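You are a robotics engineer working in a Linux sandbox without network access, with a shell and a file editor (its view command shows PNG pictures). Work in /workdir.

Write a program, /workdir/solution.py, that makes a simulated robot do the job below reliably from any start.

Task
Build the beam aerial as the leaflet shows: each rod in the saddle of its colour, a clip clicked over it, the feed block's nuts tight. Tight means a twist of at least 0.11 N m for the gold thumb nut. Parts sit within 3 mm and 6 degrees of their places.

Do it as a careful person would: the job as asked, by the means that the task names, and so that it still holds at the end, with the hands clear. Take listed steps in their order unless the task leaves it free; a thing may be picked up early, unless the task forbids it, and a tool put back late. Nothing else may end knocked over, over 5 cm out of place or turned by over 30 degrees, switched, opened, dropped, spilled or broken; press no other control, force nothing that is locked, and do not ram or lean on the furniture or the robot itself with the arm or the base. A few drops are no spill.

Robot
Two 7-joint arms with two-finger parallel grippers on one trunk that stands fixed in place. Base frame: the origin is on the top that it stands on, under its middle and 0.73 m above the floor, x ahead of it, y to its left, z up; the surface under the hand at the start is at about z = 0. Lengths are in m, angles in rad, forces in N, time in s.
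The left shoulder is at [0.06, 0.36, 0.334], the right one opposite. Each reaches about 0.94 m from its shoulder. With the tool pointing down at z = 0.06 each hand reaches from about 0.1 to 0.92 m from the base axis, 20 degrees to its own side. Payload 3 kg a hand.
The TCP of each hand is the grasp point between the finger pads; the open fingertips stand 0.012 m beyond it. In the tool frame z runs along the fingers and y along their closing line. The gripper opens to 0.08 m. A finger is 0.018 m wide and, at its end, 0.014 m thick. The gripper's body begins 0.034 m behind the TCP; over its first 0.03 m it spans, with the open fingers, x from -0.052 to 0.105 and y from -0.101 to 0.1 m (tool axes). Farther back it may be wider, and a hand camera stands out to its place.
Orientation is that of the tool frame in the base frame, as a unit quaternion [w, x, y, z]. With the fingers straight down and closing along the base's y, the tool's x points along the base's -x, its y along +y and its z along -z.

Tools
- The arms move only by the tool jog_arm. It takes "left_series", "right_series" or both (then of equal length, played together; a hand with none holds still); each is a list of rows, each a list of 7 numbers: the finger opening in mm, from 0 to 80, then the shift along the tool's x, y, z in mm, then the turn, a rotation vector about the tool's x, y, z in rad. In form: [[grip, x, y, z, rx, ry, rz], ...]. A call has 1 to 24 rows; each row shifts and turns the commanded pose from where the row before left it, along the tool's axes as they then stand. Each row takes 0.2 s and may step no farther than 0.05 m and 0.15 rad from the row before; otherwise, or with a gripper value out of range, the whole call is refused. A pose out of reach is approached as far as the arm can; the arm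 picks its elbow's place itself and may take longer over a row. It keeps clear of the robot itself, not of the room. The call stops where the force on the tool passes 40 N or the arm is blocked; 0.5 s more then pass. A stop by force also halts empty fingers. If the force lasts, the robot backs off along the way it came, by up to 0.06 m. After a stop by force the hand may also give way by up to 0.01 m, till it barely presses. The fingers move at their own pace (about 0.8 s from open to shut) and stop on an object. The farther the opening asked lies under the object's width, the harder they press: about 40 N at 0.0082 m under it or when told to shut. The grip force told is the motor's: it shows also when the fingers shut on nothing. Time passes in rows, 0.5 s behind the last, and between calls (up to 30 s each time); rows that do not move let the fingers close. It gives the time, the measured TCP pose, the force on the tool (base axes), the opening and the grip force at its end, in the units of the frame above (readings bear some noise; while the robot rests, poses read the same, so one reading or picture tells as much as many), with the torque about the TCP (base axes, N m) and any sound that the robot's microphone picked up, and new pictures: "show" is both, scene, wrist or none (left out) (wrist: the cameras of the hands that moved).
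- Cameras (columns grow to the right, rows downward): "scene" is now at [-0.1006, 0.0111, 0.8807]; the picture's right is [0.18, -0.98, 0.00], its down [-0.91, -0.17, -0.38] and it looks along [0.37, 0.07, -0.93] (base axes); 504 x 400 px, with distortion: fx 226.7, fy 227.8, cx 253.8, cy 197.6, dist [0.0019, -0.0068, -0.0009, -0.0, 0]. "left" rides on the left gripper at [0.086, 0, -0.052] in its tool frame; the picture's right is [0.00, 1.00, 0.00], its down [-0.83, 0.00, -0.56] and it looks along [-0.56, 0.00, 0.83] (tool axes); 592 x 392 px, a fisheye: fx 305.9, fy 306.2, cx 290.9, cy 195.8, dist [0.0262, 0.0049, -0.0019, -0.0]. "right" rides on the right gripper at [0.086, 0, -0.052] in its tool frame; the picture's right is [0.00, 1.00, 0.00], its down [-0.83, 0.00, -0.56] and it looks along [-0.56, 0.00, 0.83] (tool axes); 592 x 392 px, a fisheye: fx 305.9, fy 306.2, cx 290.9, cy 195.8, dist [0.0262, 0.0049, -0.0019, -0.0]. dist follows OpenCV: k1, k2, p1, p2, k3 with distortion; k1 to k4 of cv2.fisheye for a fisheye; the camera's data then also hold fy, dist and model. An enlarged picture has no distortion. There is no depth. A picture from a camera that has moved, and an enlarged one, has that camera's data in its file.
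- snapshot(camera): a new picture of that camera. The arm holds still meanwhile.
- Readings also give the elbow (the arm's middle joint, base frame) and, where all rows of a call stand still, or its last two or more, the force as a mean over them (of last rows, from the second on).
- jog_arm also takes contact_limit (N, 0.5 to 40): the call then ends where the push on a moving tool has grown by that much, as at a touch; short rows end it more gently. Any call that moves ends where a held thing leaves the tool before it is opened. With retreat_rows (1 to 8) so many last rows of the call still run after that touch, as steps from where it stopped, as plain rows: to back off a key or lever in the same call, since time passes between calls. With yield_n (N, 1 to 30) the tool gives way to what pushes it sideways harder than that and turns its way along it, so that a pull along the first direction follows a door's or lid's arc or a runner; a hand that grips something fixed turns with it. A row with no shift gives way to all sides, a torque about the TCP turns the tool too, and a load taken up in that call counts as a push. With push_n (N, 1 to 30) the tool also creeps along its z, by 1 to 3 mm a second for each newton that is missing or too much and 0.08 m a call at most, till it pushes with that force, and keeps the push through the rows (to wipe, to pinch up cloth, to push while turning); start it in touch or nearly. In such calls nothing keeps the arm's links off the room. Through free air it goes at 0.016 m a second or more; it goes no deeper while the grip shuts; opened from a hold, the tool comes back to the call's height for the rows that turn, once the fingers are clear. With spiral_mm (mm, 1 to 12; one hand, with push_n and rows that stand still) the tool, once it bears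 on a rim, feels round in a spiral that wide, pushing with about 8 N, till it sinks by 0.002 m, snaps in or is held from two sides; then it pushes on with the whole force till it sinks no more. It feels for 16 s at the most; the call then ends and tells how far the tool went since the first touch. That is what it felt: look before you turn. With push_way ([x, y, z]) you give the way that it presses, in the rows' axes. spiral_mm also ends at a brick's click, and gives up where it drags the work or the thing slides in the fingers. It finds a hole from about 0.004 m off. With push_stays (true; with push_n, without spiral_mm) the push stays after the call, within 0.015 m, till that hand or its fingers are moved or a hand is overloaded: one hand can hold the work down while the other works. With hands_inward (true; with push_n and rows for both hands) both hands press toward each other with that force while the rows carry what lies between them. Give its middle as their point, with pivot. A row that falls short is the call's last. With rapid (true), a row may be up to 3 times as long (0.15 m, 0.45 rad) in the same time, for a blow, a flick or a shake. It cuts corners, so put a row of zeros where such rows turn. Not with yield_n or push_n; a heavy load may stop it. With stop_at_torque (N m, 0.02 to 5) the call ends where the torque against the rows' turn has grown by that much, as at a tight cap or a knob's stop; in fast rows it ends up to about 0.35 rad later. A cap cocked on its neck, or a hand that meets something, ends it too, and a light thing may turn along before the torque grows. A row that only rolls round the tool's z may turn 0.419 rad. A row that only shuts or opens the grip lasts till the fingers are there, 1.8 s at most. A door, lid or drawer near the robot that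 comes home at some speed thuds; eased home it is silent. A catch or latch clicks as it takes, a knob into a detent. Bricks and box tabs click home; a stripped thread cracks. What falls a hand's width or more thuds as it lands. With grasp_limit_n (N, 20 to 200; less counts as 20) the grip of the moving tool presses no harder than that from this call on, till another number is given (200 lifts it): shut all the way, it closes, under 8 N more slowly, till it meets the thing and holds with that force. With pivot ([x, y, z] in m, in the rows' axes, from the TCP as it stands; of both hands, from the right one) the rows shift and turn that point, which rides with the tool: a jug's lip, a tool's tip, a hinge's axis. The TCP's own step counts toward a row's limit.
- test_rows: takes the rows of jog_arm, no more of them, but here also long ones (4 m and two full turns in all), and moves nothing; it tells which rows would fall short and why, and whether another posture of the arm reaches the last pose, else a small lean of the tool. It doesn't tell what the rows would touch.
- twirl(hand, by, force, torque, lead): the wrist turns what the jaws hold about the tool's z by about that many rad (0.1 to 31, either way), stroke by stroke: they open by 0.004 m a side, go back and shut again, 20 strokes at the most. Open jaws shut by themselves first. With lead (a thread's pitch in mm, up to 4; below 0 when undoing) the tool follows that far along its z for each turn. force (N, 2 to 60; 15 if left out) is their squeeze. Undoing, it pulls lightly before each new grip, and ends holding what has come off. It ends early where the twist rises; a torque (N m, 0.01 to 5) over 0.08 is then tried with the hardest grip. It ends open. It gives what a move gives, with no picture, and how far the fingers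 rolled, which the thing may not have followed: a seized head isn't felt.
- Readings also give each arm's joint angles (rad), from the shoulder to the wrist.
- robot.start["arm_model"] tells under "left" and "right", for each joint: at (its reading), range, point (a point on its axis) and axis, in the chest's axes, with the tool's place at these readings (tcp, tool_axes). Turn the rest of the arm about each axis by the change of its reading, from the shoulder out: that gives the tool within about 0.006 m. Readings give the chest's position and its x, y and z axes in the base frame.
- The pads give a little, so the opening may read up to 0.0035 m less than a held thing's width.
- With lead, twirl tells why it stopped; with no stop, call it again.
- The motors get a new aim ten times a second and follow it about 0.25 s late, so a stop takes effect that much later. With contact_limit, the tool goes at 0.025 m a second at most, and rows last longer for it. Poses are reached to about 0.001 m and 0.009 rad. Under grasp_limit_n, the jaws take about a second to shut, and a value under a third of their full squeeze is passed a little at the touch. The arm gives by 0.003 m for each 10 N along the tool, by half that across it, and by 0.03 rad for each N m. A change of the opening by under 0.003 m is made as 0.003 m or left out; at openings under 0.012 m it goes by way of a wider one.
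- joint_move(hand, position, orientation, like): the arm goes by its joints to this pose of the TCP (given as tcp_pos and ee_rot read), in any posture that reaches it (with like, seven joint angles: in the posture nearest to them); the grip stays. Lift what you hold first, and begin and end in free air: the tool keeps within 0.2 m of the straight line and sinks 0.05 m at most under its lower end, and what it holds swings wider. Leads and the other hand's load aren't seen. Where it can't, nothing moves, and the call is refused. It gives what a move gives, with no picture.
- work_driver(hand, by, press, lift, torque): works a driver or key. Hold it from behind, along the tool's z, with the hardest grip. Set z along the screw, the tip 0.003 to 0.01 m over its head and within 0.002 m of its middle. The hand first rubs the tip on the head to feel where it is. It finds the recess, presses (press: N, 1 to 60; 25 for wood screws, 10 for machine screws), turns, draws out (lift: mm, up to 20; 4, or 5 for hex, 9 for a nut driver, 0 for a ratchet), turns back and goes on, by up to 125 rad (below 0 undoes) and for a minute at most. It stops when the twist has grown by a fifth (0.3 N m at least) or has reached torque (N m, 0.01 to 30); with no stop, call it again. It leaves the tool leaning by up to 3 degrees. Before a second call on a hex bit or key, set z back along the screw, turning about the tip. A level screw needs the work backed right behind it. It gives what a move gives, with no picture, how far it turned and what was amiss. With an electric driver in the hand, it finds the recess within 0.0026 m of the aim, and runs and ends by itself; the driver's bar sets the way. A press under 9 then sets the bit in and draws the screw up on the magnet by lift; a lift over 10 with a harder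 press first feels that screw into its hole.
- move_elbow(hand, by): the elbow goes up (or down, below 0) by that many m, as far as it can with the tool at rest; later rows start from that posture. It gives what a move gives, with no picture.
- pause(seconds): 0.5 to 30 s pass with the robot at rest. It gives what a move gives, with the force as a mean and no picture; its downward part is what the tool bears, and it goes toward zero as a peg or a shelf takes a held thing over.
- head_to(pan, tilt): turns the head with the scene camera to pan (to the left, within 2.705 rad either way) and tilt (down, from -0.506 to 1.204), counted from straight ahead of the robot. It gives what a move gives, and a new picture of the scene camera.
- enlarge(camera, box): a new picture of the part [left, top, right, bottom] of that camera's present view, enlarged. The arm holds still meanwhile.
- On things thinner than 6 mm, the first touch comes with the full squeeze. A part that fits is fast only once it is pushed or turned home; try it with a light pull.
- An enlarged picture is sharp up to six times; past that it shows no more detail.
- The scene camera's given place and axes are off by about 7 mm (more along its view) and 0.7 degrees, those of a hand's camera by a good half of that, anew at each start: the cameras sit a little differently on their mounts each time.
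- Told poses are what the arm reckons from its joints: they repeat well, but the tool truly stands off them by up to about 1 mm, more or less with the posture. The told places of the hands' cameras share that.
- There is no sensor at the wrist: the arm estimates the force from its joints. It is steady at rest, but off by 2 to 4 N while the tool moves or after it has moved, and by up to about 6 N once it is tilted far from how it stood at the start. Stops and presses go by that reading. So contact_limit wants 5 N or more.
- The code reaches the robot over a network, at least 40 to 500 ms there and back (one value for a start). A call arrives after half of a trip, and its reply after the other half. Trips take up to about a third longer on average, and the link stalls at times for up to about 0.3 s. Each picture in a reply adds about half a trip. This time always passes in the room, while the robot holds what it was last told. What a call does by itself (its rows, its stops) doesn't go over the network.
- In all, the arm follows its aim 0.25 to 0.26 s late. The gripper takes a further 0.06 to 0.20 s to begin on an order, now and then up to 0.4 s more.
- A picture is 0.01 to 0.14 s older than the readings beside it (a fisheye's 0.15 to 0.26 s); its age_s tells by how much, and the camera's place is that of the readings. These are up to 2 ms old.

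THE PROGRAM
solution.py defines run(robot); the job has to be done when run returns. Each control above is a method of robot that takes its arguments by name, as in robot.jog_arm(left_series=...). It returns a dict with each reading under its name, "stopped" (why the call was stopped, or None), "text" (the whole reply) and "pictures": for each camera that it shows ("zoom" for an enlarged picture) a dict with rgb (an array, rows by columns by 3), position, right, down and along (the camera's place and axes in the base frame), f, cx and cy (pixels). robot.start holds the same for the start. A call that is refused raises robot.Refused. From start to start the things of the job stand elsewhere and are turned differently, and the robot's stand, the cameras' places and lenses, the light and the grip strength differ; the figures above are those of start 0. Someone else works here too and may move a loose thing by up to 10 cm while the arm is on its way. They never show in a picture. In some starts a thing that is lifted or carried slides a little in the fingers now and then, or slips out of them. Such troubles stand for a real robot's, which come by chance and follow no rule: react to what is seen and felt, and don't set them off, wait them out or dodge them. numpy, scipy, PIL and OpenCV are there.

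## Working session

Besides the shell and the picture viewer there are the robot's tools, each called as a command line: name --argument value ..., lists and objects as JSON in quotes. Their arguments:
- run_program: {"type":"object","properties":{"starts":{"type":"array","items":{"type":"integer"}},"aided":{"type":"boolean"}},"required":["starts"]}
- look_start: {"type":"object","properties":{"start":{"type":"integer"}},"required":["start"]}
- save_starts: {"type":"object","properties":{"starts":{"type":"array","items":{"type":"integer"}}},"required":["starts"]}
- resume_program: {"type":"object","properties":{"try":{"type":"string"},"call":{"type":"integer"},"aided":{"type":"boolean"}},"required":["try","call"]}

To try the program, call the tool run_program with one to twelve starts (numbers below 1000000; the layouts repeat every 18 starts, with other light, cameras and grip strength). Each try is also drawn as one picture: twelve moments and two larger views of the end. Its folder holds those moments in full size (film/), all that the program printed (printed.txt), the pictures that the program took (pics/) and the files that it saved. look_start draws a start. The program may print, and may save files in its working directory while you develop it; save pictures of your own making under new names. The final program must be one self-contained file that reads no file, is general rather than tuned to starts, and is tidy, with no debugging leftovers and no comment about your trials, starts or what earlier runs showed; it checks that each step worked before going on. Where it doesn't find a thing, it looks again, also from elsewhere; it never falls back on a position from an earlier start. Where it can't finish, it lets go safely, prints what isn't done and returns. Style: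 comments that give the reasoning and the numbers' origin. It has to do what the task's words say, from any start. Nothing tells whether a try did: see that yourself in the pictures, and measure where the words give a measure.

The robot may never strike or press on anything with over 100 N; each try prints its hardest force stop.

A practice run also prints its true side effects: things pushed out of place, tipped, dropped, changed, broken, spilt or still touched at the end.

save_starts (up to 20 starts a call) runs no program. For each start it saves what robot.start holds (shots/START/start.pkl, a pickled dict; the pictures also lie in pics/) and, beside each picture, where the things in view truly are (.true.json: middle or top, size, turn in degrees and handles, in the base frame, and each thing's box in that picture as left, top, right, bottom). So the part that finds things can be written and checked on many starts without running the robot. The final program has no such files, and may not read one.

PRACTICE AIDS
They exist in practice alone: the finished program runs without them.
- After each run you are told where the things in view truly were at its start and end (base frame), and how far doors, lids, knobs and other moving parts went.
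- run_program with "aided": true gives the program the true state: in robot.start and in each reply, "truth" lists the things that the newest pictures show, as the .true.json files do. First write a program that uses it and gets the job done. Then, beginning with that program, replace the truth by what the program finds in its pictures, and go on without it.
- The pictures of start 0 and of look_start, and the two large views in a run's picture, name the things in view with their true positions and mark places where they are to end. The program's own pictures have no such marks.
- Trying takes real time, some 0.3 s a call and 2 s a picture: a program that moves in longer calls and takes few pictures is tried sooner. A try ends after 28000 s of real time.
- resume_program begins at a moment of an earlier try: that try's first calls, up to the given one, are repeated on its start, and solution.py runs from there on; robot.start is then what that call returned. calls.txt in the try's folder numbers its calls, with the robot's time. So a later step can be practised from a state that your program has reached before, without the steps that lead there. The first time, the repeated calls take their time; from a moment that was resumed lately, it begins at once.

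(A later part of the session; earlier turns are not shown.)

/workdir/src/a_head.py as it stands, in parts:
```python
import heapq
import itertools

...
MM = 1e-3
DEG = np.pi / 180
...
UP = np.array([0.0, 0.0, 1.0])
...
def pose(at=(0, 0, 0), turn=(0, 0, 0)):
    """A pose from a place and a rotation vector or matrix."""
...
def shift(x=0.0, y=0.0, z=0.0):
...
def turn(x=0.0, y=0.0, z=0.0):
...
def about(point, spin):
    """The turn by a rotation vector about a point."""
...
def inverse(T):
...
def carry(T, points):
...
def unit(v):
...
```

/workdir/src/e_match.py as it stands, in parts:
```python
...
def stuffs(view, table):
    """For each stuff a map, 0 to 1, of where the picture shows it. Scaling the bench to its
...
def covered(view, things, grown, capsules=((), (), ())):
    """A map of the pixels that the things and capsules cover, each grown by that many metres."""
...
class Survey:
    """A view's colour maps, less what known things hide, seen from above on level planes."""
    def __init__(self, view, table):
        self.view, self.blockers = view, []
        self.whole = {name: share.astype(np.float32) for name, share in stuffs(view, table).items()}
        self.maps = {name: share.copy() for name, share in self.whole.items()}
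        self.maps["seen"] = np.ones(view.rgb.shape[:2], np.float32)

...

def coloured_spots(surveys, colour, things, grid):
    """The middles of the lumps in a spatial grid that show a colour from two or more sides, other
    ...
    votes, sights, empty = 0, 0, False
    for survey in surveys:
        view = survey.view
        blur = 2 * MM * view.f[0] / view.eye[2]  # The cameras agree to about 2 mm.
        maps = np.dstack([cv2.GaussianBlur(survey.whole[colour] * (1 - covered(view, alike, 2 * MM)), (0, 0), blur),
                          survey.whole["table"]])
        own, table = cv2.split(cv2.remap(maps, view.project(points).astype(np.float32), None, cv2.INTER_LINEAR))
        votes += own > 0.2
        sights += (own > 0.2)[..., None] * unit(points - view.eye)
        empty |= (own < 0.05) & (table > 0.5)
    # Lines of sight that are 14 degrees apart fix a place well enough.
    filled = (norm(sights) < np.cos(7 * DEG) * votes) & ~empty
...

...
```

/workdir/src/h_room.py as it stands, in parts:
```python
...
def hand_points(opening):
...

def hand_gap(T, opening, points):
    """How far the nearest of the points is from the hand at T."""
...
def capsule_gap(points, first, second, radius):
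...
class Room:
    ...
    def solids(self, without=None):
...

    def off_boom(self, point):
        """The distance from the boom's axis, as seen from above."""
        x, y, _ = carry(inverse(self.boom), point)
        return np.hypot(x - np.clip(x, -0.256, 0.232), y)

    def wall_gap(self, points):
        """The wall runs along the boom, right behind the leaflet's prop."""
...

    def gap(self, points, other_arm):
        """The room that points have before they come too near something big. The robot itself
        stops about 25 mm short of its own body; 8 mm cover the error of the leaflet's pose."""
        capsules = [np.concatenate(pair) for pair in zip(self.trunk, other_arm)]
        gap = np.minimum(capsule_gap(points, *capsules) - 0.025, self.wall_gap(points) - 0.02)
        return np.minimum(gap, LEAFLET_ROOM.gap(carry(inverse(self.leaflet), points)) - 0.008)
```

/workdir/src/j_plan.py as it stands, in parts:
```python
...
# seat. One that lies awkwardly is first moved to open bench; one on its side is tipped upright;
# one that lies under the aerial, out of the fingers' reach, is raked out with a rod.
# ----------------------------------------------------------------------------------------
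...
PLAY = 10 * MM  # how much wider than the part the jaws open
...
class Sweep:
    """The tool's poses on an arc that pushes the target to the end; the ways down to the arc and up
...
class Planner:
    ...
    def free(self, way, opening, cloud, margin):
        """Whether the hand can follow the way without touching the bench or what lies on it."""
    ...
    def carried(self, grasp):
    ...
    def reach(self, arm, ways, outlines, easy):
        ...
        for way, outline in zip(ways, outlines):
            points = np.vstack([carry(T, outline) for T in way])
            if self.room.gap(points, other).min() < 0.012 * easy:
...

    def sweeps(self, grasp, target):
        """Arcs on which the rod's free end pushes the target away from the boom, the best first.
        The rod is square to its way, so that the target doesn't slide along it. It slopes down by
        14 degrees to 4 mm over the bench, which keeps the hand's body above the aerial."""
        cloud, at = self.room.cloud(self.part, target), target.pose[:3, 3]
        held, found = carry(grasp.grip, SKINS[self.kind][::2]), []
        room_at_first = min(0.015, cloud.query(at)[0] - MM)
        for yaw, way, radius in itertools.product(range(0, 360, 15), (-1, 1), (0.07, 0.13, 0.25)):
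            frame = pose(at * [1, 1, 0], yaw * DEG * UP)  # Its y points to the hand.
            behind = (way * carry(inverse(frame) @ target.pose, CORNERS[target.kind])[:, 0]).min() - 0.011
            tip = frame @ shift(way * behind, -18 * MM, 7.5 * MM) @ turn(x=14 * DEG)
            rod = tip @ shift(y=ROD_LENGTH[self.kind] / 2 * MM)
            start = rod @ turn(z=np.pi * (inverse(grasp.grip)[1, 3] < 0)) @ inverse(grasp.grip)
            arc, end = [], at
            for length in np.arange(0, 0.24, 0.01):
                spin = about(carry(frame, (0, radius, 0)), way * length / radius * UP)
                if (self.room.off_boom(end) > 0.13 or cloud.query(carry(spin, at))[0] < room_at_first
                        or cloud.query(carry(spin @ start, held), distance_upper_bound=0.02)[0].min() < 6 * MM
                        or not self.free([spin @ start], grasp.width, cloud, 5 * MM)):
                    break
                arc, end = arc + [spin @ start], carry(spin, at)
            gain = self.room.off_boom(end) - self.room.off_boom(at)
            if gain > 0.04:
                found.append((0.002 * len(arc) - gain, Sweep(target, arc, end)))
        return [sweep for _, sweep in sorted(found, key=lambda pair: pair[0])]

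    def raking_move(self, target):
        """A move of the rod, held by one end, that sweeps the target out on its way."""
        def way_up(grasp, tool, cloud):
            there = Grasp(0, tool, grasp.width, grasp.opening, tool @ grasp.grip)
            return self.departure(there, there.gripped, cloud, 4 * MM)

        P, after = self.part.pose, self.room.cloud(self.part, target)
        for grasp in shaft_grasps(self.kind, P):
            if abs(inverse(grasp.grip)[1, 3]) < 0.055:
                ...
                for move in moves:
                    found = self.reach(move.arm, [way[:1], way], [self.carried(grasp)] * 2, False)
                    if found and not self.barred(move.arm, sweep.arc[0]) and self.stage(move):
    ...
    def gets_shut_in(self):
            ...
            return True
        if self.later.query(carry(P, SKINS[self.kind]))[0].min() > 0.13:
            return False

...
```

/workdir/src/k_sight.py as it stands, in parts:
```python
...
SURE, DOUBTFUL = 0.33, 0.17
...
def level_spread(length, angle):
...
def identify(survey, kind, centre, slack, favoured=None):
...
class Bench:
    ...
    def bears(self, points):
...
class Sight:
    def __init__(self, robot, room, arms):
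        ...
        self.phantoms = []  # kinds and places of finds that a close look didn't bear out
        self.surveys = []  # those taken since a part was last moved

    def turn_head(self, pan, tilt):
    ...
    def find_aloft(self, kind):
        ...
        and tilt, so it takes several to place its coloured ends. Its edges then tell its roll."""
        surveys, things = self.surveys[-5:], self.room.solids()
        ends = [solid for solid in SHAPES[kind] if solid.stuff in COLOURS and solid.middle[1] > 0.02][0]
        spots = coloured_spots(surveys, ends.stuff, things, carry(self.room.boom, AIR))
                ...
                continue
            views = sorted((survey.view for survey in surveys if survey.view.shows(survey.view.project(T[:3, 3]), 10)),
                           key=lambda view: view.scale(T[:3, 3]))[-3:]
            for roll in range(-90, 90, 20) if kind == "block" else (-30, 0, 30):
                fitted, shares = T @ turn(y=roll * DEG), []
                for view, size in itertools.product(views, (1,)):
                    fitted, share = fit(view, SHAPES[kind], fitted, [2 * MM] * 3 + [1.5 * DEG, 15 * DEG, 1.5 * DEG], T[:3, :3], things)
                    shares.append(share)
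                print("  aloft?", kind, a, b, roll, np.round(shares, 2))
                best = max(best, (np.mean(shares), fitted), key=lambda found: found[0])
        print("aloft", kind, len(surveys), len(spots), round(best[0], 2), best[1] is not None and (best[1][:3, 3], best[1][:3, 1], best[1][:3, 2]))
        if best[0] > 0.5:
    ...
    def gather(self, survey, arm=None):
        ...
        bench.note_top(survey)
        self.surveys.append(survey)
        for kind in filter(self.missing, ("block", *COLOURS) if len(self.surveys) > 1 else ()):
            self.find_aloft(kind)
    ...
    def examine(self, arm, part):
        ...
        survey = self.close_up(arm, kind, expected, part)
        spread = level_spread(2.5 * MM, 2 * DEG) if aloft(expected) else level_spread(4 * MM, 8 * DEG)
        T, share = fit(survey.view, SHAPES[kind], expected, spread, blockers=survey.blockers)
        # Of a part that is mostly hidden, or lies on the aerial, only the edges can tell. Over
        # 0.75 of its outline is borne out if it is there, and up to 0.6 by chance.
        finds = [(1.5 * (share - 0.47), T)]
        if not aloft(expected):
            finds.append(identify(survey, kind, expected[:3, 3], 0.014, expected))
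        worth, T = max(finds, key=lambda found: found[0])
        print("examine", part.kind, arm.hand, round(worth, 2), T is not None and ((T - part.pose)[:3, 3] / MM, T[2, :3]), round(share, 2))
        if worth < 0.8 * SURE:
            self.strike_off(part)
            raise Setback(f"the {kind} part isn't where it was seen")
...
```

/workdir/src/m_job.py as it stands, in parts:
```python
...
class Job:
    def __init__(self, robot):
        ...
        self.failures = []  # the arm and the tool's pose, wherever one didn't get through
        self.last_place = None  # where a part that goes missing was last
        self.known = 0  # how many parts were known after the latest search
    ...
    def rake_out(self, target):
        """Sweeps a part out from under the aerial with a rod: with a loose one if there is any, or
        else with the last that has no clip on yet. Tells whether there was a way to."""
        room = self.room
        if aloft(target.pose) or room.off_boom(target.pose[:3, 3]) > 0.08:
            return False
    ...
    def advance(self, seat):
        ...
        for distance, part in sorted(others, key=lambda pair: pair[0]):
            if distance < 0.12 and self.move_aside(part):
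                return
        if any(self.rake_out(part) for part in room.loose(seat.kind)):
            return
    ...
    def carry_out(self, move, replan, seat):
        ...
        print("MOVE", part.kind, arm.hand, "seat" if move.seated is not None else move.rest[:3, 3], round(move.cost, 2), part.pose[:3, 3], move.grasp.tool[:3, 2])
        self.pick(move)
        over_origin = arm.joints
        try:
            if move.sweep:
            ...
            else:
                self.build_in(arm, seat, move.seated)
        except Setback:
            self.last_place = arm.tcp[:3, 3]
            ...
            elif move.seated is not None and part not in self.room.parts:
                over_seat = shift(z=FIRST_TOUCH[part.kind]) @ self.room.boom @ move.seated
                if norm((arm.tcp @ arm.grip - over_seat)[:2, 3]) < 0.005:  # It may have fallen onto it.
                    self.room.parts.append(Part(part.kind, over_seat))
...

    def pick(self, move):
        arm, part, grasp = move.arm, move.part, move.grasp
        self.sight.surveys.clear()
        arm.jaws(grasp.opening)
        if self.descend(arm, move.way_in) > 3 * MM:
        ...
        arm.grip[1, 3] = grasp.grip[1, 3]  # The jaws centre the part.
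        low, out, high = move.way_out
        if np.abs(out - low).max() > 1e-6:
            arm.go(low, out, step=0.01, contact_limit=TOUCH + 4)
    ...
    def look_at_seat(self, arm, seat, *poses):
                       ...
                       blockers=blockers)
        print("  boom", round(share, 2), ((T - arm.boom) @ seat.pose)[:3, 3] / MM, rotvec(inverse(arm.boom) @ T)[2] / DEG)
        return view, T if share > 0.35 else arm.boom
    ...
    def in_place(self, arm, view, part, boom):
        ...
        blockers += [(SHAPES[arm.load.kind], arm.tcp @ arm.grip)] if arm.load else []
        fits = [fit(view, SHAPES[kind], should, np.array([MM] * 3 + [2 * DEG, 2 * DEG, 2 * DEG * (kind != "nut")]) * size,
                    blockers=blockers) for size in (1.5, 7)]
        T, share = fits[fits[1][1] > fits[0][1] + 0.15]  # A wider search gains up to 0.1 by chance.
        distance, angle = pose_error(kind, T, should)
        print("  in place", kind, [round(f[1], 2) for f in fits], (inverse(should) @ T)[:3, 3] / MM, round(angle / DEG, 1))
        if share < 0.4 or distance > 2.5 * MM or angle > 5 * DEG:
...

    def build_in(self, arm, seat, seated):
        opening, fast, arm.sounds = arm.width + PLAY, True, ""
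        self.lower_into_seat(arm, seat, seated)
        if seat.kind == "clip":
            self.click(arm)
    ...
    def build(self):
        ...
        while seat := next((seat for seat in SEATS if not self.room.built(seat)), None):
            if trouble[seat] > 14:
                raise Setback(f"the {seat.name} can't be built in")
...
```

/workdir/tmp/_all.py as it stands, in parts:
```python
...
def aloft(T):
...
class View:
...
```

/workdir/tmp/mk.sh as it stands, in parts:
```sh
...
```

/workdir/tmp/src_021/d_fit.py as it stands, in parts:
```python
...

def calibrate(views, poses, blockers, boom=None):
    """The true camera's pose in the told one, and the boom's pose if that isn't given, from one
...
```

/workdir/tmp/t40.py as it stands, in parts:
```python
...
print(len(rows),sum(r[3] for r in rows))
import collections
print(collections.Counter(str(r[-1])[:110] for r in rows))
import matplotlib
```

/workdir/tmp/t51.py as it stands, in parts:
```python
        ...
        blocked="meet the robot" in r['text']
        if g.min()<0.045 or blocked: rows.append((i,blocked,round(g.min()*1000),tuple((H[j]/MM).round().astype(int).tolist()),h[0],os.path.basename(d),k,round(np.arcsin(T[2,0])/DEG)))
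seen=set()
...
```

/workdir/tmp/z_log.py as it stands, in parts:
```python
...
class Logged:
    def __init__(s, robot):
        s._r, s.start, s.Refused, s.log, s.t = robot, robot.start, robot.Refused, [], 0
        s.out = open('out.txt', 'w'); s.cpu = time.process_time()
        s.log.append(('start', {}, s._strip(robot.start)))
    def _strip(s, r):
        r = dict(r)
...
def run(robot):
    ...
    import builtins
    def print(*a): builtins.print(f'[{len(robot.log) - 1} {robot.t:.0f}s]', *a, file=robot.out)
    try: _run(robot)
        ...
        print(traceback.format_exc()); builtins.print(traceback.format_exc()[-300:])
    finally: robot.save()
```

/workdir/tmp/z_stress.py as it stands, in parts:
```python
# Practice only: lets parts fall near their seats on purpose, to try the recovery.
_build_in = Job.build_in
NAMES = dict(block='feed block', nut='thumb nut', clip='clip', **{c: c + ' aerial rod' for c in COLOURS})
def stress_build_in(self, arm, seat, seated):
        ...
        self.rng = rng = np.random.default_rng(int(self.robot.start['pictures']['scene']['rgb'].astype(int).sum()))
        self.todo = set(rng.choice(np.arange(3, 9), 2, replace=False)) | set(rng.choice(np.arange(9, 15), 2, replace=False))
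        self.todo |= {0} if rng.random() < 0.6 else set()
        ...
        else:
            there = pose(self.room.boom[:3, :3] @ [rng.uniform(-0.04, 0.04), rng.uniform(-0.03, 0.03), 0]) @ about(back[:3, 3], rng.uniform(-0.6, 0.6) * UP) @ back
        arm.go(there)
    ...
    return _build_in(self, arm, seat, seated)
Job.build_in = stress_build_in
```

```bash
cd /workdir/tmp; cp -r ../src src_022; cat ed.py; cat > e60.py <<'E'
from ed import *
edit('a_head.py', ('import heapq\n', 'import collections\nimport heapq\n'))
edit('d_fit.py', ('''def calibrate(views''', '''def refit(view, kind, T, blockers):
    """Fits a part that should be at T, but may be off by 7 mm and 14 degrees every way. So wide a
    search gains up to 0.1 by chance, so it has to beat a narrow one clearly."""
    spread = np.array([MM, MM, MM, 2 * DEG, 2 * DEG, 2 * DEG * (kind != "nut")])
    narrow, wide = (fit(view, SHAPES[kind], T, size * spread, blockers=blockers) for size in (1.5, 7))
    return wide if wide[1] > narrow[1] + 0.15 else narrow


def calibrate(views'''))
edit('e_match.py', ('''        self.view, self.blockers = view, []
        self.whole = {name: share.astype(np.float32) for name, share in stuffs(view, table).items()}
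        self.maps = {name: share.copy() for name, share in self.whole.items()}
''', '''        self.view, self.table, self.blockers = view, table, []
        self.maps = {name: share.astype(np.float32) for name, share in stuffs(view, table).items()}
'''), ('def coloured_spots(surveys,', 'def coloured_spots(glimpses,'),
('''    for survey in surveys:
        view = survey.view
        blur = 2 * MM * view.f[0] / view.eye[2]  # The cameras agree to about 2 mm.
        maps = np.dstack([cv2.GaussianBlur(survey.whole[colour] * (1 - covered(view, alike, 2 * MM)), (0, 0), blur),
                          survey.whole["table"]])
        own, table = cv2.split(cv2.remap(maps, view.project(points).astype(np.float32), None, cv2.INTER_LINEAR))
        votes += own > 0.2
        sights += (own > 0.2)[..., None] * unit(points - view.eye)
        empty |= (own < 0.05) & (table > 0.5)
''', '''    for view, table in glimpses:
        survey = Survey(view, table)
        blur = 2 * MM * view.f[0] / view.eye[2]  # The cameras agree to about 2 mm.
        strange = survey.maps[colour] * (1 - covered(view, alike, 2 * MM))
        survey.maps[colour] = cv2.GaussianBlur(strange, (0, 0), blur)
        own = survey.at(colour, points)
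        votes += own > 0.2
        sights += (own > 0.2)[..., None] * unit(points - view.eye)
        empty |= (own < 0.05) & (survey.at("table", points) > 0.5)
'''))
edit('k_sight.py', ('''        self.surveys = []  # those taken since a part was last moved
''', '''        self.glimpses = collections.deque(maxlen=5)  # the latest views since a part was moved
'''), ('''        surveys, things = self.surveys[-5:], self.room.solids()
''', '''        things = self.room.solids()
'''), ('coloured_spots(surveys,', 'coloured_spots(self.glimpses,'),
('''            views = sorted((survey.view for survey in surveys if survey.view.shows(survey.view.project(T[:3, 3]), 10)),
                           key=lambda view: view.scale(T[:3, 3]))[-3:]
''', '''            views = [view for view, _ in self.glimpses if view.shows(view.project(T[:3, 3]), 10)]
            spread = [2 * MM] * 3 + [1.5 * DEG, 15 * DEG, 1.5 * DEG]
'''), ('''                for view, size in itertools.product(views, (1,)):
                    fitted, share = fit(view, SHAPES[kind], fitted, [2 * MM] * 3 + [1.5 * DEG, 15 * DEG, 1.5 * DEG], T[:3, :3], things)
''', '''                for view in sorted(views, key=lambda view: view.scale(T[:3, 3]))[-3:]:
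                    fitted, share = fit(view, SHAPES[kind], fitted, spread, T[:3, :3], things)
'''), ('''                print("  aloft?", kind, a, b, roll, np.round(shares, 2))
''', ''), ('len(surveys), len(spots)', 'len(self.glimpses), len(spots)'),
('''        self.surveys.append(survey)
''', '''        self.glimpses.append((survey.view, survey.table))
'''), ('if len(self.surveys) > 1', 'if len(self.glimpses) > 1'),
('''        spread = level_spread(2.5 * MM, 2 * DEG) if aloft(expected) else level_spread(4 * MM, 8 * DEG)
        T, share = fit(survey.view, SHAPES[kind], expected, spread, blockers=survey.blockers)
        # Of a part that is mostly hidden, or lies on the aerial, only the edges can tell. Over
        # 0.75 of its outline is borne out if it is there, and up to 0.6 by chance.
        finds = [(1.5 * (share - 0.47), T)]
        if not aloft(expected):
            finds.append(identify(survey, kind, expected[:3, 3], 0.014, expected))
        worth, T = max(finds, key=lambda found: found[0])
        print("examine", part.kind, arm.hand, round(worth, 2), T is not None and ((T - part.pose)[:3, 3] / MM, T[2, :3]), round(share, 2))
        if worth < 0.8 * SURE:
''', '''        if aloft(expected):  # About 0.7 of its outline is borne out if it is there.
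            T, share = refit(survey.view, kind, expected, survey.blockers)
            worth = share - 0.25
        else:
            # Of a part that is mostly hidden only the edges can tell. On the bench, over 0.75 of
            # its outline is borne out if it is there, and up to 0.6 by chance.
            T, share = fit(survey.view, SHAPES[kind], expected, level_spread(4 * MM, 8 * DEG),
                           blockers=survey.blockers)
            finds = (1.5 * (share - 0.47), T), identify(survey, kind, expected[:3, 3], 0.014, expected)
            worth, T = max(finds, key=lambda found: found[0])
        print("examine", part.kind, arm.hand, round(worth, 2), T is not None and ((T - part.pose)[:3, 3] / MM, T[2, :3]), round(share, 2))
        if worth < 0.8 * SURE:
'''))
edit('h_room.py', ('''    def off_boom(self, point):
        """The distance from the boom's axis, as seen from above."""
        x, y, _ = carry(inverse(self.boom), point)
        return np.hypot(x - np.clip(x, -0.256, 0.232), y)
''', '''    def leeway(self, point):
        """How far a point on the bench is from the boom's axis, the robot's body and the wall."""
        x, y, _ = carry(inverse(self.boom), point)
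        return min(np.hypot(x - np.clip(x, -0.256, 0.232), y), capsule_gap(point, *self.trunk),
                   self.wall_gap(point))
'''), ('''    def gap(self, points, other_arm):''', '''    def gap(self, points, *arms):'''),
('''        capsules = [np.concatenate(pair) for pair in zip(self.trunk, other_arm)]
''', '''        capsules = [np.concatenate(column) for column in zip(self.trunk, *arms)]
'''), ('''def hand_gap(T''', '''def wary(points):
    """The robot keeps what stands out from the hand, the camera and the box on its back, 7 mm
    farther off its own body than the rest."""
    return points + np.sign(points) * (np.abs(points) > 0.05) * [7 * MM, 0, 0]


def hand_gap(T'''))
edit('j_plan.py', ('''carry(T, outline) for T in way])''', '''carry(T, wary(outline)) for T in way])'''),
('''# one that lies under the aerial, out of the fingers' reach, is raked out with a rod.''',
 '''# one that the fingers can't get at, as under the aerial, is raked out with a rod.'''))
span('j_plan.py', '    def sweeps(self, grasp, target):', '        return [sweep for _, sweep in sorted(found, key=lambda pair: pair[0])]', '''    def sweeps(self, grasp, target):
        """Arcs on which the rod's free end pushes the target out into the open, the best first.
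        The rod is square to its way, so that the target doesn't slide along it, and its tip reaches
        18 mm past the target. It slopes by 16 degrees, which keeps the hand above the aerial. That
        slope is unsure, so the tip aims 3 mm into the bench and the rod gives between the pads."""
        room, at, found = self.room, target.pose[:3, 3], []
        cloud = room.cloud(self.part, target)
        held, hand = carry(grasp.grip, SKINS[self.kind][::2]), wary(hand_points(grasp.width))
        gap_at_first = min(0.015, cloud.query(at)[0] - MM)

        def clear(T):
            rod = carry(T, held)
            gaps = cloud.query(rod, distance_upper_bound=0.02)[0], capsule_gap(rod, *room.trunk), room.wall_gap(rod)
            return (np.min(gaps) > 6 * MM and room.gap(carry(T, hand)).min() > 0
                    and self.free([T], grasp.width, cloud, 5 * MM))

        for yaw, way, radius in itertools.product(range(0, 360, 15), (-1, 1), (0.07, 0.13, 0.25)):
            frame = pose(at * [1, 1, 0], yaw * DEG * UP)  # Its y points to the hand.
            behind = (way * carry(inverse(frame) @ target.pose, CORNERS[target.kind])[:, 0]).min() - 0.011
            tip = frame @ shift(way * behind, -18 * MM, 0.5 * MM) @ turn(x=16 * DEG)
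            rod = tip @ shift(y=ROD_LENGTH[self.kind] / 2 * MM)
            start = rod @ turn(z=np.pi * (inverse(grasp.grip)[1, 3] < 0)) @ inverse(grasp.grip)
            arc, end = [], at
            for length in np.arange(0, 0.24, 0.01):
                spin = about(carry(frame, (0, radius, 0)), way * length / radius * UP)
                # At 0.13 m from everything tall, a hand can take a part any way round.
                if (room.leeway(end) > 0.13 or cloud.query(carry(spin, at))[0] < gap_at_first
                        or not clear(spin @ start)):
                    break
                arc, end = arc + [spin @ start], carry(spin, at)
            gain = room.leeway(end) - room.leeway(at)
            if gain > 0.04 and self.bench.bears(end[None]):
                found.append((0.002 * len(arc) - gain, Sweep(target, arc, end)))
        return [sweep for _, sweep in sorted(found, key=lambda pair: pair[0])]''')
edit('j_plan.py', ('[way[:1], way], [self.carried(grasp)] * 2, False)', '[way[:1], way], [hand_points(grasp.width)] * 2, False)'))
edit('m_job.py', ('''        self.last_place = None''', '''        self.shifted = []  # the seat and the part, whenever one was moved aside to get at another
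        self.last_place = None'''),
('''        """Sweeps a part out from under the aerial with a rod: with a loose one if there is any, or
        else with the last that has no clip on yet. Tells whether there was a way to."""''',
'''        """Sweeps a hemmed-in part out with a rod: with a loose one if there is any, or else with
        the last that has no clip on yet. Tells whether there was a way to."""'''),
('room.off_boom(target', 'room.leeway(target'),
('''            if distance < 0.12 and self.move_aside(part):
                return
''', '''            if distance < 0.12 and (seat, part) not in self.shifted:
                self.shifted.append((seat, part))
                if self.move_aside(part):
                    return
'''),
('''        self.pick(move)
        over_origin = arm.joints
''', '''        self.take_hold(move)
        if part.kind == "nut" and aloft(part.pose):  # It has caught on its thread and won't lift off.
            return self.fasten(arm, seat, move.seated)
        self.lift(move)
        over_origin = arm.joints
'''),
('''                self.build_in(arm, seat, move.seated)
''', '''                self.lower_into_seat(arm, seat, move.seated)
                self.fasten(arm, seat, move.seated)
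'''),
('''@ self.room.boom @ move.seated
                if norm''', '''@ arm.boom @ move.seated
                if norm'''),
('''    def pick(self, move):
        arm, part, grasp = move.arm, move.part, move.grasp
        self.sight.surveys.clear()
''', '''    def take_hold(self, move):
        arm, part, grasp = move.arm, move.part, move.grasp
        self.sight.glimpses.clear()
        arm.sounds = ""
'''),
('''        low, out, high = move.way_out
''', '''
    def lift(self, move):
        arm, grasp, (low, out, high) = move.arm, move.grasp, move.way_out
'''),
('''        fits = [fit(view, SHAPES[kind], should, np.array([MM] * 3 + [2 * DEG, 2 * DEG, 2 * DEG * (kind != "nut")]) * size,
                    blockers=blockers) for size in (1.5, 7)]
        T, share = fits[fits[1][1] > fits[0][1] + 0.15]  # A wider search gains up to 0.1 by chance.
''', '''        T, share = refit(view, kind, should, blockers)
'''), ('[round(f[1], 2) for f in fits]', 'round(share, 2)'),
('''    def build_in(self, arm, seat, seated):
        opening, fast, arm.sounds = arm.width + PLAY, True, ""
        self.lower_into_seat(arm, seat, seated)
''', '''    def fasten(self, arm, seat, seated):
        """Clicks or screws a part that is on its seat home, lets go, and checks it."""
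        opening, fast = arm.width + PLAY, True
'''), ('trouble[seat] > 14', 'trouble[seat] > 22'))
E
python3 e60.py; grep -n "off_boom\|surveys\|\.whole" ../src/*.py; cat t43.py | head -40
```

```text
def edit(p,*pairs):
    p='/workdir/src/'+p if '/' not in p else p
    s=open(p).read()
    for a,b in pairs:
        assert s.count(a)==1,(p,a,s.count(a))
        s=s.replace(a,b)
    open(p,'w').write(s)
def span(p,first,last,text):
    """Replaces from first up to (not including) last."""
    p='/workdir/src/'+p; s=open(p).read(); assert s.count(first)==1,(first,s.count(first))
    a=s.index(first); b=len(s) if last is None else s.index(last,a+1)
    open(p,'w').write(s[:a]+text+s[b:])
# offline: can a clip under the aerial be raked out?
from plan_test import *
rng=np.random.default_rng(int(sys.argv[1])); stage=sys.argv[2]; ok=0
for trial in range(int(sys.argv[3])):
    n=rng.integers(18); job=FakeJob(n); room=job.room
    kind='clip' if stage=='late' else rng.choice(['clip','nut'])
    if stage=='late':
        room.parts=[]
        for s in SEATS[:-1]: p=Part(s.kind,room.boom@s.pose); p.seat=s; room.parts.append(p)
    else: room.parts.remove(room.loose(kind)[0])
    while True:
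        x,y=rng.uniform(-0.25,0.23),rng.uniform(-1,1)*(0.06 if stage=='late' else 0.02)
        T=pose(carry(room.boom,(x,y,0)))@turn(z=rng.uniform(0,6.3))@LYING[kind][0][0]
        if room.cloud().query(carry(T,SKINS[kind]))[0].min()>0.003: break
    t=Part(kind,T); room.parts.append(t); t0=time.time(); got=[]
    job.carry_out=lambda m,r,s: got.append(m)
    job.move_aside(t); m=got[0] if got else None
    d='NONE' if not m else 'grasp' if not m.sweep else f"rake {m.part.kind} {m.arm.hand} lean {np.arcsin(m.grasp.tool[2,0])/DEG:.0f} n {len(m.sweep.arc)} end {carry(inverse(room.boom),m.sweep.end)[:2].round(3)}"
    print(n,kind,round(x,3),round(y,3),d,f'{time.time()-t0:.0f}s',flush=True)
```

```bash
cd /workdir/tmp; export OMP_NUM_THREADS=1 OPENBLAS_NUM_THREADS=1; python3 - <<'E'
from ed import *
l='        return [sweep for _, sweep in sorted(found, key=lambda pair: pair[0])]'
edit('j_plan.py',(l+l,l))
edit('/workdir/tmp/z_stress.py',('Job.build_in\nNAMES','Job.lower_into_seat\nNAMES'),('Job.build_in = stress_build_in','''Job.lower_into_seat = stress_build_in
_build = Job.build
def stress_build(self):
    while True:
        try: return _build(self)
        except Setback as e:
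            seat = next(s for s in SEATS if not self.room.built(s)); print('GIVEN UP', seat.name, e.args[0])
            if seat.kind == 'block': raise
            part = Part(seat.kind, shift(z=-1) @ self.room.boom); part.seat = seat; self.room.parts.append(part)
            for s in SEATS:
                if s.needs is seat: self.sight.skip = 1; p = Part(s.kind, shift(z=-1) @ self.room.boom); p.seat = s; self.room.parts.append(p)
            for p in self.room.loose()[::-1]:
                if self.sight.missing(p.kind) < 0: self.room.parts.remove(p)
            self.known = len(self.room.parts)
Job.build = stress_build'''))
edit('/workdir/tmp/z_log.py',("file=robot.out)","file=robot.out, flush=True)"),("finally: robot.save()","finally:\n        import resource; print('memory MB', resource.getrusage(0).ru_maxrss >> 10); robot.save()"),
("s.cpu = time.process_time()\n            extra","s.cpu = time.process_time()\n            if len(s.log) % 50 == 0: s.save()\n            extra"))
E
cat > t53.py <<'E'
# offline: parts near the robot's columns, post and the wall
from plan_test import *
rng=np.random.default_rng(int(sys.argv[1]))
for trial in range(int(sys.argv[2])):
    n=rng.integers(18); job=FakeJob(n); room=job.room
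    kind=rng.choice(['clip','nut']); room.parts.remove(room.loose(kind)[0])
    while True:
        p=np.array([rng.uniform(0.05,0.8),rng.uniform(-0.5,0.5),0])
        T=pose(p)@turn(z=rng.uniform(0,6.3))@LYING[kind][0][0]
        g=capsule_gap(p,*room.trunk); w=room.wall_gap(p)
        if room.cloud().query(carry(T,SKINS[kind]))[0].min()>0.003 and 0.02<min(g,w)<0.06 and LEAFLET_ROOM.gap(carry(inverse(room.leaflet),p))>0.05 and job.sight.within_reach(p): break
    t=Part(kind,T); room.parts.append(t); t0=time.time(); got=[]
    job.carry_out=lambda m,r,s: got.append(m)
    job.move_aside(t); m=got[0] if got else None
    d='NONE' if not m else 'grasp' if not m.sweep else f"rake {m.part.kind} {m.arm.hand} lean {np.arcsin(m.grasp.tool[2,0])/DEG:.0f} n {len(m.sweep.arc)} end {m.sweep.end[:2].round(3)}"
    print(n,kind,p[:2].round(3),'trunk' if g<w else 'wall',round(min(g,w),3),d,f'{time.time()-t0:.0f}s',flush=True)
E
(timeout 500 python3 t53.py 1 20 > o53.txt 2>&1 &); timeout 250 python3 t43.py 1 late 10; timeout 250 python3 t43.py 2 early 10; sleep 20; cat o53.txt
```

```text
8 clip 0.206 -0.043 rake purple right lean -15 n 9 end [ 0.248 -0.106] 5s
9 clip -0.1 -0.009 rake purple left lean -15 n 24 end [ 0.117 -0.053] 7s
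4 clip 0.014 -0.057 rake purple left lean -0 n 16 end [-0.111 -0.137] 5s
7 clip 0.008 -0.02 rake purple right lean -15 n 12 end [-0.074 -0.088] 7s
2 clip -0.032 -0.044 rake purple left lean -0 n 23 end [-0.224 -0.137] 5s
5 clip -0.152 -0.029 rake purple right lean 18 n 16 end [-0.057 -0.133] 7s
1 clip -0.017 0.058 rake purple left lean -15 n 7 end [0.026 0.098] 8s
5 clip 0.098 0.005 rake purple left lean -15 n 15 end [0.001 0.104] 6s
13 clip 0.216 0.002 rake purple left lean -0 n 16 end [0.363 0.007] 7s
2 clip 0.049 0.033 rake purple left lean -15 n 13 end [0.112 0.13 ] 7s
15 clip -0.107 0.013 rake red left lean -0 n 24 end [ 0.06  -0.134] 5s
6 nut 0.1 -0.012 grasp 5s
10 clip -0.042 0.007 rake orange right lean -0 n 16 end [0.058 0.115] 6s
3 nut 0.214 0.007 rake red right lean -0 n 15 end [0.287 0.125] 5s
0 clip -0.084 0.0 NONE 10s
15 nut -0.097 0.017 grasp 3s
10 nut -0.011 0.008 rake orange right lean -0 n 15 end [0.085 0.107] 5s
13 nut -0.146 -0.016 grasp 2s
9 nut -0.031 0.016 grasp 2s
7 clip -0.055 -0.012 grasp 3s
8 nut [ 0.181 -0.308] trunk 0.057 grasp 3s
5 clip [ 0.076 -0.071] trunk 0.048 grasp 0s
3 clip [ 0.099 -0.448] trunk 0.021 NONE 11s
16 clip [0.145 0.306] trunk 0.026 rake red left lean 34 n 17 end [0.113 0.152] 8s
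14 clip [0.152 0.292] trunk 0.039 rake red right lean -0 n 12 end [0.261 0.296] 5s
15 clip [0.716 0.233] wall 0.059 grasp 1s
3 clip [0.726 0.215] wall 0.034 rake red left lean -0 n 18 end [0.63  0.089] 4s
14 nut [0.185 0.321] trunk 0.056 grasp 3s
0 nut [0.696 0.422] wall 0.05 grasp 1s
2 nut [ 0.169 -0.3  ] trunk 0.049 rake red left lean -0 n 11 end [ 0.263 -0.332] 8s
5 nut [ 0.076 -0.464] trunk 0.029 rake yellow right lean 48 n 14 end [ 0.201 -0.431] 13s
4 nut [0.719 0.405] wall 0.059 grasp 0s
10 clip [0.132 0.446] trunk 0.037 rake orange left lean 48 n 12 end [0.238 0.47 ] 10s
3 clip [0.714 0.256] wall 0.047 grasp 1s
9 clip [0.745 0.36 ] wall 0.02 NONE 8s
16 clip [ 0.139 -0.284] trunk 0.035 rake red left lean 34 n 7 end [ 0.134 -0.226] 8s
1 nut [0.699 0.462] wall 0.021 NONE 7s
6 nut [ 0.085 -0.268] trunk 0.02 NONE 9s
11 clip [0.097 0.004] trunk 0.043 grasp 2s
6 clip [ 0.645 -0.448] wall 0.037 rake red right lean -0 n 15 end [ 0.545 -0.544] 3s
```

```bash
cd /workdir/tmp; export OMP_NUM_THREADS=1 OPENBLAS_NUM_THREADS=1; (timeout 500 python3 plan_test.py 8 7 5 > pt_a.txt 2>&1 &) ; timeout 500 python3 plan_test.py 2 6 3 | cut -c1-250; sleep 10; cut -c1-250 pt_a.txt
python3 - <<'E'
from ed import *
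edit('/workdir/tmp/z_stress.py',('rng.choice(np.arange(9, 15), 2,','rng.choice(np.arange(9, 15), 4,'),('rng.uniform(-0.03, 0.03), 0])','rng.uniform(-0.03, 0.03), -0.02])'))
E
cd ..; tmp/mk.sh tmp/z_log.py tmp/z_stress.py
```

```text
2 {'moves': 29, 'vias': 20, 'fail': 0, 'travel': 256, 'cpu': 30} bluL>1.1/l-15/r9/k12/s25 cliL>0.5/l18/k12 bloL>0.4/s80 redR+0.8/l14 yelR>0.7/l18/r-5 purR+1.3/l14/s25 cliL>0.8/r5 cliL>1.6/l18/r-9/k12 cliR>2.4/l47/r9 cliR+0.7/l14 cliL>1.6/l-28
6 {'moves': 33, 'vias': 34, 'fail': 1, 'travel': 305, 'cpu': 58} cliR>1.1/l-28 cliL>1.1 bloR>3.3/l18/r-5/k24/s120 nutR>0.1 yelL>1.1 greL>0.4 bluL>1.0/l18/s50 purR>1.2/l18/k12 purR+1.1/l14 cliL+0.4/l-14 cliR>0.8/l-15 cliR>0.7/l18/k12 cliR>0.5 TRACE cl
3 {'moves': 29, 'vias': 17, 'fail': 0, 'travel': 232, 'cpu': 23} cliL>1.3/l18/r5/k12/s25 cliL>0.1 bloL+0.3/s25 nutL>1.1/l-15/r5 redL>0.7/r9 oraR>0.8/l18/r5 yelR+0.8/l14 bluL>0.6/k12 purR+1.3/l14 cliR+0.6/l14 cliL>1.2/l-15 cliL>0.6/s25 cliR+1.3/l14
8 {'moves': 32, 'vias': 25, 'fail': 0, 'travel': 266, 'cpu': 37} cliR>0.2 cliR>2.4/l34/r-5/k24 bloR>0.4/l18/r5/s50 nutR>1.6/l48 oraR+2.2/l-14 yelR>0.9/r9/k12 greR>0.6/l-15 bluR>0.9/l34 bluR+0.8/l14 cliL>1.0/l-15/k12 cliL>1.1/l-28/r-9 cliL>2.3/l-28/r-
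7 {'moves': 30, 'vias': 10, 'fail': 0, 'travel': 238, 'cpu': 46} greR>6.5/l48/r-5/k36 purR>0.5/l18/k12 cliR>0.6/r9 cliR>0.6/l18/r5 cliR>0.6 bloL+0.8/s25 yelR+0.1/s25 bluR>1.5/l34/r-5 cliL>0.6 cliR>0.1 cliL>0.7/r5
5 {'moves': 27, 'vias': 15, 'fail': 0, 'travel': 223, 'cpu': 28} purR>1.1/l-15/r-9/k12 cliL^2.4 cliL>0.7/l18/k12 cliL>0.5 bluR>2.0/l48 bluR+0.7/l14 purR+0.8/l14 cliL+0.6/l14 cliL>0.7 cliL>0.6/l-15/r-5
2714 solution.py
```

```bash
cd /workdir/tmp; export OMP_NUM_THREADS=1 OPENBLAS_NUM_THREADS=1; SRC=/workdir/tmp/src_021 timeout 500 python3 plan_test.py 7 | cut -c1-250; grep -h "MOVE green" ../runs/02[01]*_start{367,403,439,223,25,61}/out.txt 2>/dev/null | cut -c1-150 | head; ls -d ../runs/*_start* | awk -F_start '$2%18==7'
```

```text
7 {'moves': 30, 'vias': 6, 'fail': 0, 'travel': 238, 'cpu': 38} purR>0.6/l18/k12 cliR>0.6/r9 cliR>0.3/l-15/r-5 cliR>0.8 bloL+0.8/s25 yelR+0.1/s25 greR>2.4/l-28 bluR>1.5/l34/r-5 cliL>0.6 cliR>0.2 cliL>0.7/r5
[187 661s] MOVE green right [0.2421 0.2099 0.0069] 2.38 [0.1257 0.2417 0.0069] [-0.3302  0.3337 -0.8829]
[190 674s] MOVE green right [0.2421 0.2099 0.0069] 1.94 [0.1253 0.2413 0.0069] [-0.3292  0.3347 -0.8829]
[201 701s] MOVE green right seat 0.29 [0.2421 0.2099 0.0069] [-0.  0. -1.]
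[203 705s] MOVE green right seat -0.18 [0.2434 0.2094 0.0069] [-0.  0. -1.]
[180 662s] MOVE green right [0.2005 0.1693 0.0069] 2.37 [0.1259 0.244  0.0069] [-0.3301  0.3338 -0.8829]
[183 670s] MOVE green right [0.2005 0.1693 0.0069] 1.94 [0.1255 0.2431 0.0069] [-0.3295  0.3344 -0.8829]
[194 695s] MOVE green right seat 0.28 [0.2005 0.1693 0.0069] [-0.  0. -1.]
[196 698s] MOVE green right seat -0.18 [0.2016 0.1709 0.0069] [-0.  0. -1.]
../runs/016_start223
../runs/017_start7
../runs/020_start367
../runs/021_start403
../runs/022_start7
```

```bash
cd /workdir/tmp; export OMP_NUM_THREADS=1 OPENBLAS_NUM_THREADS=1; sed -i 's/round(g.min()\*1000)/round(g.min()*1000,1)/; s/r\[2\]>34/r[2]>36/' t51.py; python3 t51.py | awk '$1>2 && ($4=="(-52," || $4=="(109,")' | sort -k3 -n | cut -c1-70
```

```text
5 True 27.6 (109, 0, -48) l 020_start367 406 0
5 False 27.9 (109, 0, -48) l 020_start367 407 0
5 False 28.2 (109, 13, -80) l 017_start7 253 0
5 False 28.6 (-52, -15, -44) l 019_start8 489 -28
5 False 28.7 (109, 13, -48) l 017_start7 250 0
5 True 28.7 (-52, 15, -44) l 017_start2 103 -27
5 True 29.2 (-52, -15, -44) l 017_start2 87 -28
5 True 29.2 (-52, -15, -44) l 019_start8 474 -28
5 True 29.3 (-52, 0, -44) l 017_start2 75 -28
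5 False 29.6 (-52, -15, -44) l 017_start2 136 -27
5 True 29.6 (-52, 0, -44) l 020_start362 472 -15
3 True 29.7 (-52, -15, -44) r 019_start6 469 -15
3 True 29.8 (-52, 15, -44) r 022_start10 177 -28
5 False 29.9 (109, -13, -80) l 017_start7 141 0
3 True 30.0 (-52, -15, -44) r 022_start10 164 -28
5 False 30.4 (109, 13, -48) r 020_start362 425 48
5 False 30.4 (109, 13, -48) r 021_start452 442 48
5 False 30.5 (109, 13, -48) l 020_start370 420 18
5 False 30.6 (109, 13, -48) l 021_start390 97 18
5 False 31.5 (-52, 0, -44) l 020_start362 470 -15
5 False 31.8 (109, 13, -48) r 021_start416 425 48
5 False 32.2 (109, 13, -48) l 021_start403 502 0
5 False 32.7 (109, 13, -48) r 022_start2 782 48
5 False 32.9 (109, 13, -48) l 020_start361 524 18
3 False 33.6 (-52, -15, -44) r 019_start6 467 -15
3 False 34.4 (109, 13, -80) r 020_start376 511 0
5 False 35.5 (109, 13, -48) l 021_start379 406 18
5 False 35.9 (-52, 0, -44) l 021_start416 473 -28
```

```bash
cd /workdir/tmp; export OMP_NUM_THREADS=1 OPENBLAS_NUM_THREADS=1; cat > t54.py <<'E'
from plan_test import *
job=FakeJob(7); room=job.room; part=room.loose('green')[0]; pl=job.planner(part)
for g in end_grasps('green',part.pose):
    P=carry(g.tool,hand_points(g.opening)); gap=capsule_gap(P,*room.trunk); 
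    print(g.tool[:3,2],round(gap.min()*1000,1),hand_points(g.opening)[gap.argmin()]/MM,len(pl.takes(g,part.pose,job.arms,5*MM)))
L=log('021_start403')
for k in range(184,189):
    n,a,r=L[k]; w,x,y,z=r['right_ee_rot']; T=pose(r['right_tcp_pos'],Rotation.from_quat([x,y,z,w]).as_matrix())
    gap=capsule_gap(carry(T,hand_points(0.032)),*room.trunk); print(k,T[:3,3],round(gap.min()*1000,1),hand_points(0.032)[gap.argmin()]/MM)
print(room.trunk[0][3], pickle.load(open('/workdir/runs/021_start403/log.pkl','rb'))[0][2]['chest position'], job.robot.start['chest position'])
E
python3 t54.py
```

```text
[ 0.3954 -0.3954 -0.829 ] -73.5 [ -45.  -36. -150.] 0
[-0.3954  0.3954 -0.829 ] 5.1 [109.  13. -48.] 0
[ 0.5    -0.5    -0.7071] -65.0 [ -30.  -35. -125.] 0
[-0.5     0.5    -0.7071] 27.1 [109.  13. -48.] 0
[-0.332   0.332  -0.8829] 40.3 [-52. -15. -44.] 0
[ 0.332  -0.332  -0.8829] -61.9 [  45.   36. -150.] 0
184 [0.1396 0.2303 0.13  ] 49.3 [-52. -15. -44.]
185 [0.1363 0.2322 0.0357] 45.9 [-52. -15. -44.]
186 [0.1313 0.238  0.0215] 38.3 [-52. -15. -44.]
187 [0.1313 0.238  0.0217] 38.3 [-52. -15. -44.]
188 [0.1308 0.2373 0.1359] 38.6 [-52. -15. -44.]
[0.0599 0.3599 0.    ] [-0.0002, -0.0001, 0.3341] [-0.0001, -0.0001, 0.334]
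```

```bash
cd /workdir/tmp; export OMP_NUM_THREADS=1 OPENBLAS_NUM_THREADS=1; cat > t54.py <<'E'
from plan_test import *
job=FakeJob(7); room=job.room; part=room.loose('green')[0]; pl=job.planner(part)
print(pl.gets_shut_in(), pl.later.query(carry(part.pose, SKINS['green']))[0].min(), [p.kind for p in room.parts])
g=list(end_grasps('green',part.pose))[4]; P=part.pose
way=pl.approach(g.tool,g.opening,P,pl.now,5*MM); print('way',way is not None)
if way: print([pl.reach(a,[way],[hand_points(g.opening)],False) for a in job.arms]); out=pl.departure(g,P,pl.now,5*MM); print('dep',out is not None, pl.view_of(job.arms[1],way[-1],P)); print(pl.reach(job.arms[1],[way,out],[hand_points(g.opening),pl.carried(g)],False))
m=pl.clearing_move(); print(m and (m.cost,m.grasp.cost))
E
python3 t54.py; SRC=/workdir/tmp/src_021 python3 t54.py
```

```text
True 0.09846452006330997 ['red', 'orange', 'yellow', 'green', 'blue', 'purple', 'block', 'clip', 'clip', 'clip', 'clip', 'clip', 'clip', 'nut', 'nut']
way False
(np.float64(6.533177497462236), 3.6241510204081635)
False 0.09846452006330997 ['red', 'orange', 'yellow', 'green', 'blue', 'purple', 'block', 'clip', 'clip', 'clip', 'clip', 'clip', 'clip', 'nut', 'nut']
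way False
(np.float64(2.7676547051779066), 2.0)
```

```bash
cd /workdir/tmp; export OMP_NUM_THREADS=1 OPENBLAS_NUM_THREADS=1; cat > t54.py <<'E'
from plan_test import *
job=FakeJob(7); room=job.room; part=room.loose('green')[0]; pl=job.planner(part); P=part.pose
for g in moving_grasps('green',P):
    if g.cost>2.5: break
    for m in pl.takes(g,P,job.arms,5*MM):
        pts=np.vstack([carry(T,hand_points(g.opening)) for T in m.way_in]); gap=capsule_gap(pts,*room.trunk)
        print(round(g.cost,2),g.width,g.tool[:3,2],g.tool[:3,3],round(gap.min()*1000,1),hand_points(g.opening)[gap.argmin()%len(HAND_POINTS)]/MM)
for g in end_grasps('green',P): print(hand_gap(g.tool,g.opening,carry(P,SKINS['green'])), carry(g.tool,hand_points(g.opening))[:,2].min())
E
SRC=/workdir/tmp/src_021 python3 t54.py
```

```text
2.0 0.022 [-0.5     0.5    -0.7071] [0.1341 0.2329 0.0184] 27.1 [109.  13. -48.]
0.0021523944025144577 0.005069625221759079
0.0021523944025144616 0.005069625221759079
0.001812778613721153 0.0031523340597113
0.0018127786137211567 0.0031523340597113
0.0023712740820860815 0.006148400043541528
0.0023712740820860797 0.006148400043541528
```

```bash
cd /workdir/tmp; export OMP_NUM_THREADS=1 OPENBLAS_NUM_THREADS=1; python3 - <<'E'
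from ed import *
edit('j_plan.py',('''        if self.later.query(carry(P, SKINS[self.kind]))[0].min() > 0.13:
''','''        if self.room.cloud(*self.room.loose(), seats=SEATS).query(carry(P, SKINS[self.kind]))[0].min() > 0.13:
'''))
edit('h_room.py',('on its back, 7 mm','on its back, 6 mm'),('[7 * MM, 0, 0]','[6 * MM, 0, 0]'))
E
(timeout 570 python3 plan_test.py 0 1 2 3 4 5 6 7 8 > pt_a.txt 2>&1 &) ; timeout 560 python3 plan_test.py 9 10 11 12 13 14 15 16 17 > pt_b.txt 2>&1; sleep 60; cat pt_a.txt pt_b.txt | awk '{s=$1" "$3" "$7; for(i=12;i<=NF;i++){ if (match($i,/[>+^][2-9]\./) || $i ~ /FAIL|NOROUTE/) s=s" "$i}; print s}'; cd ..;  tmp/mk.sh tmp/z_log.py tmp/z_stress.py
```

```text
0 29, 1, purR>2.5/l-28 cliR>3.4/l46/r13/s25
1 27, 0, greL+2.2/l14
2 29, 0, cliR>2.4/l47/r9
3 29, 0,
4 28, 0, bluL+2.1/l-14
5 27, 0, cliL^2.4 bluR>2.0/l48
6 33, 1, bloR>3.3/l18/r-5/k24/s120
7 30, 0, greR>2.4/l-28
8 32, 0, cliR>2.4/l34/r-5/k24 oraR+2.2/l-14 cliL>2.3/l-28/r9/k24
9 30, 0, oraR+3.0/l14
10 29, 0,
11 29, 0, bluR>2.0/l34/r5/k12
12 30, 1,
13 30, 2, NOROUTE
14 30, 0,
15 29, 0, cliL>2.4/l34/k12
16 30, 0, oraR>2.0/l34/r-5
17 29, 1, redR>2.2/l34 yelR+2.3/l14 cliR>2.6/l34/r5
2714 solution.py
```

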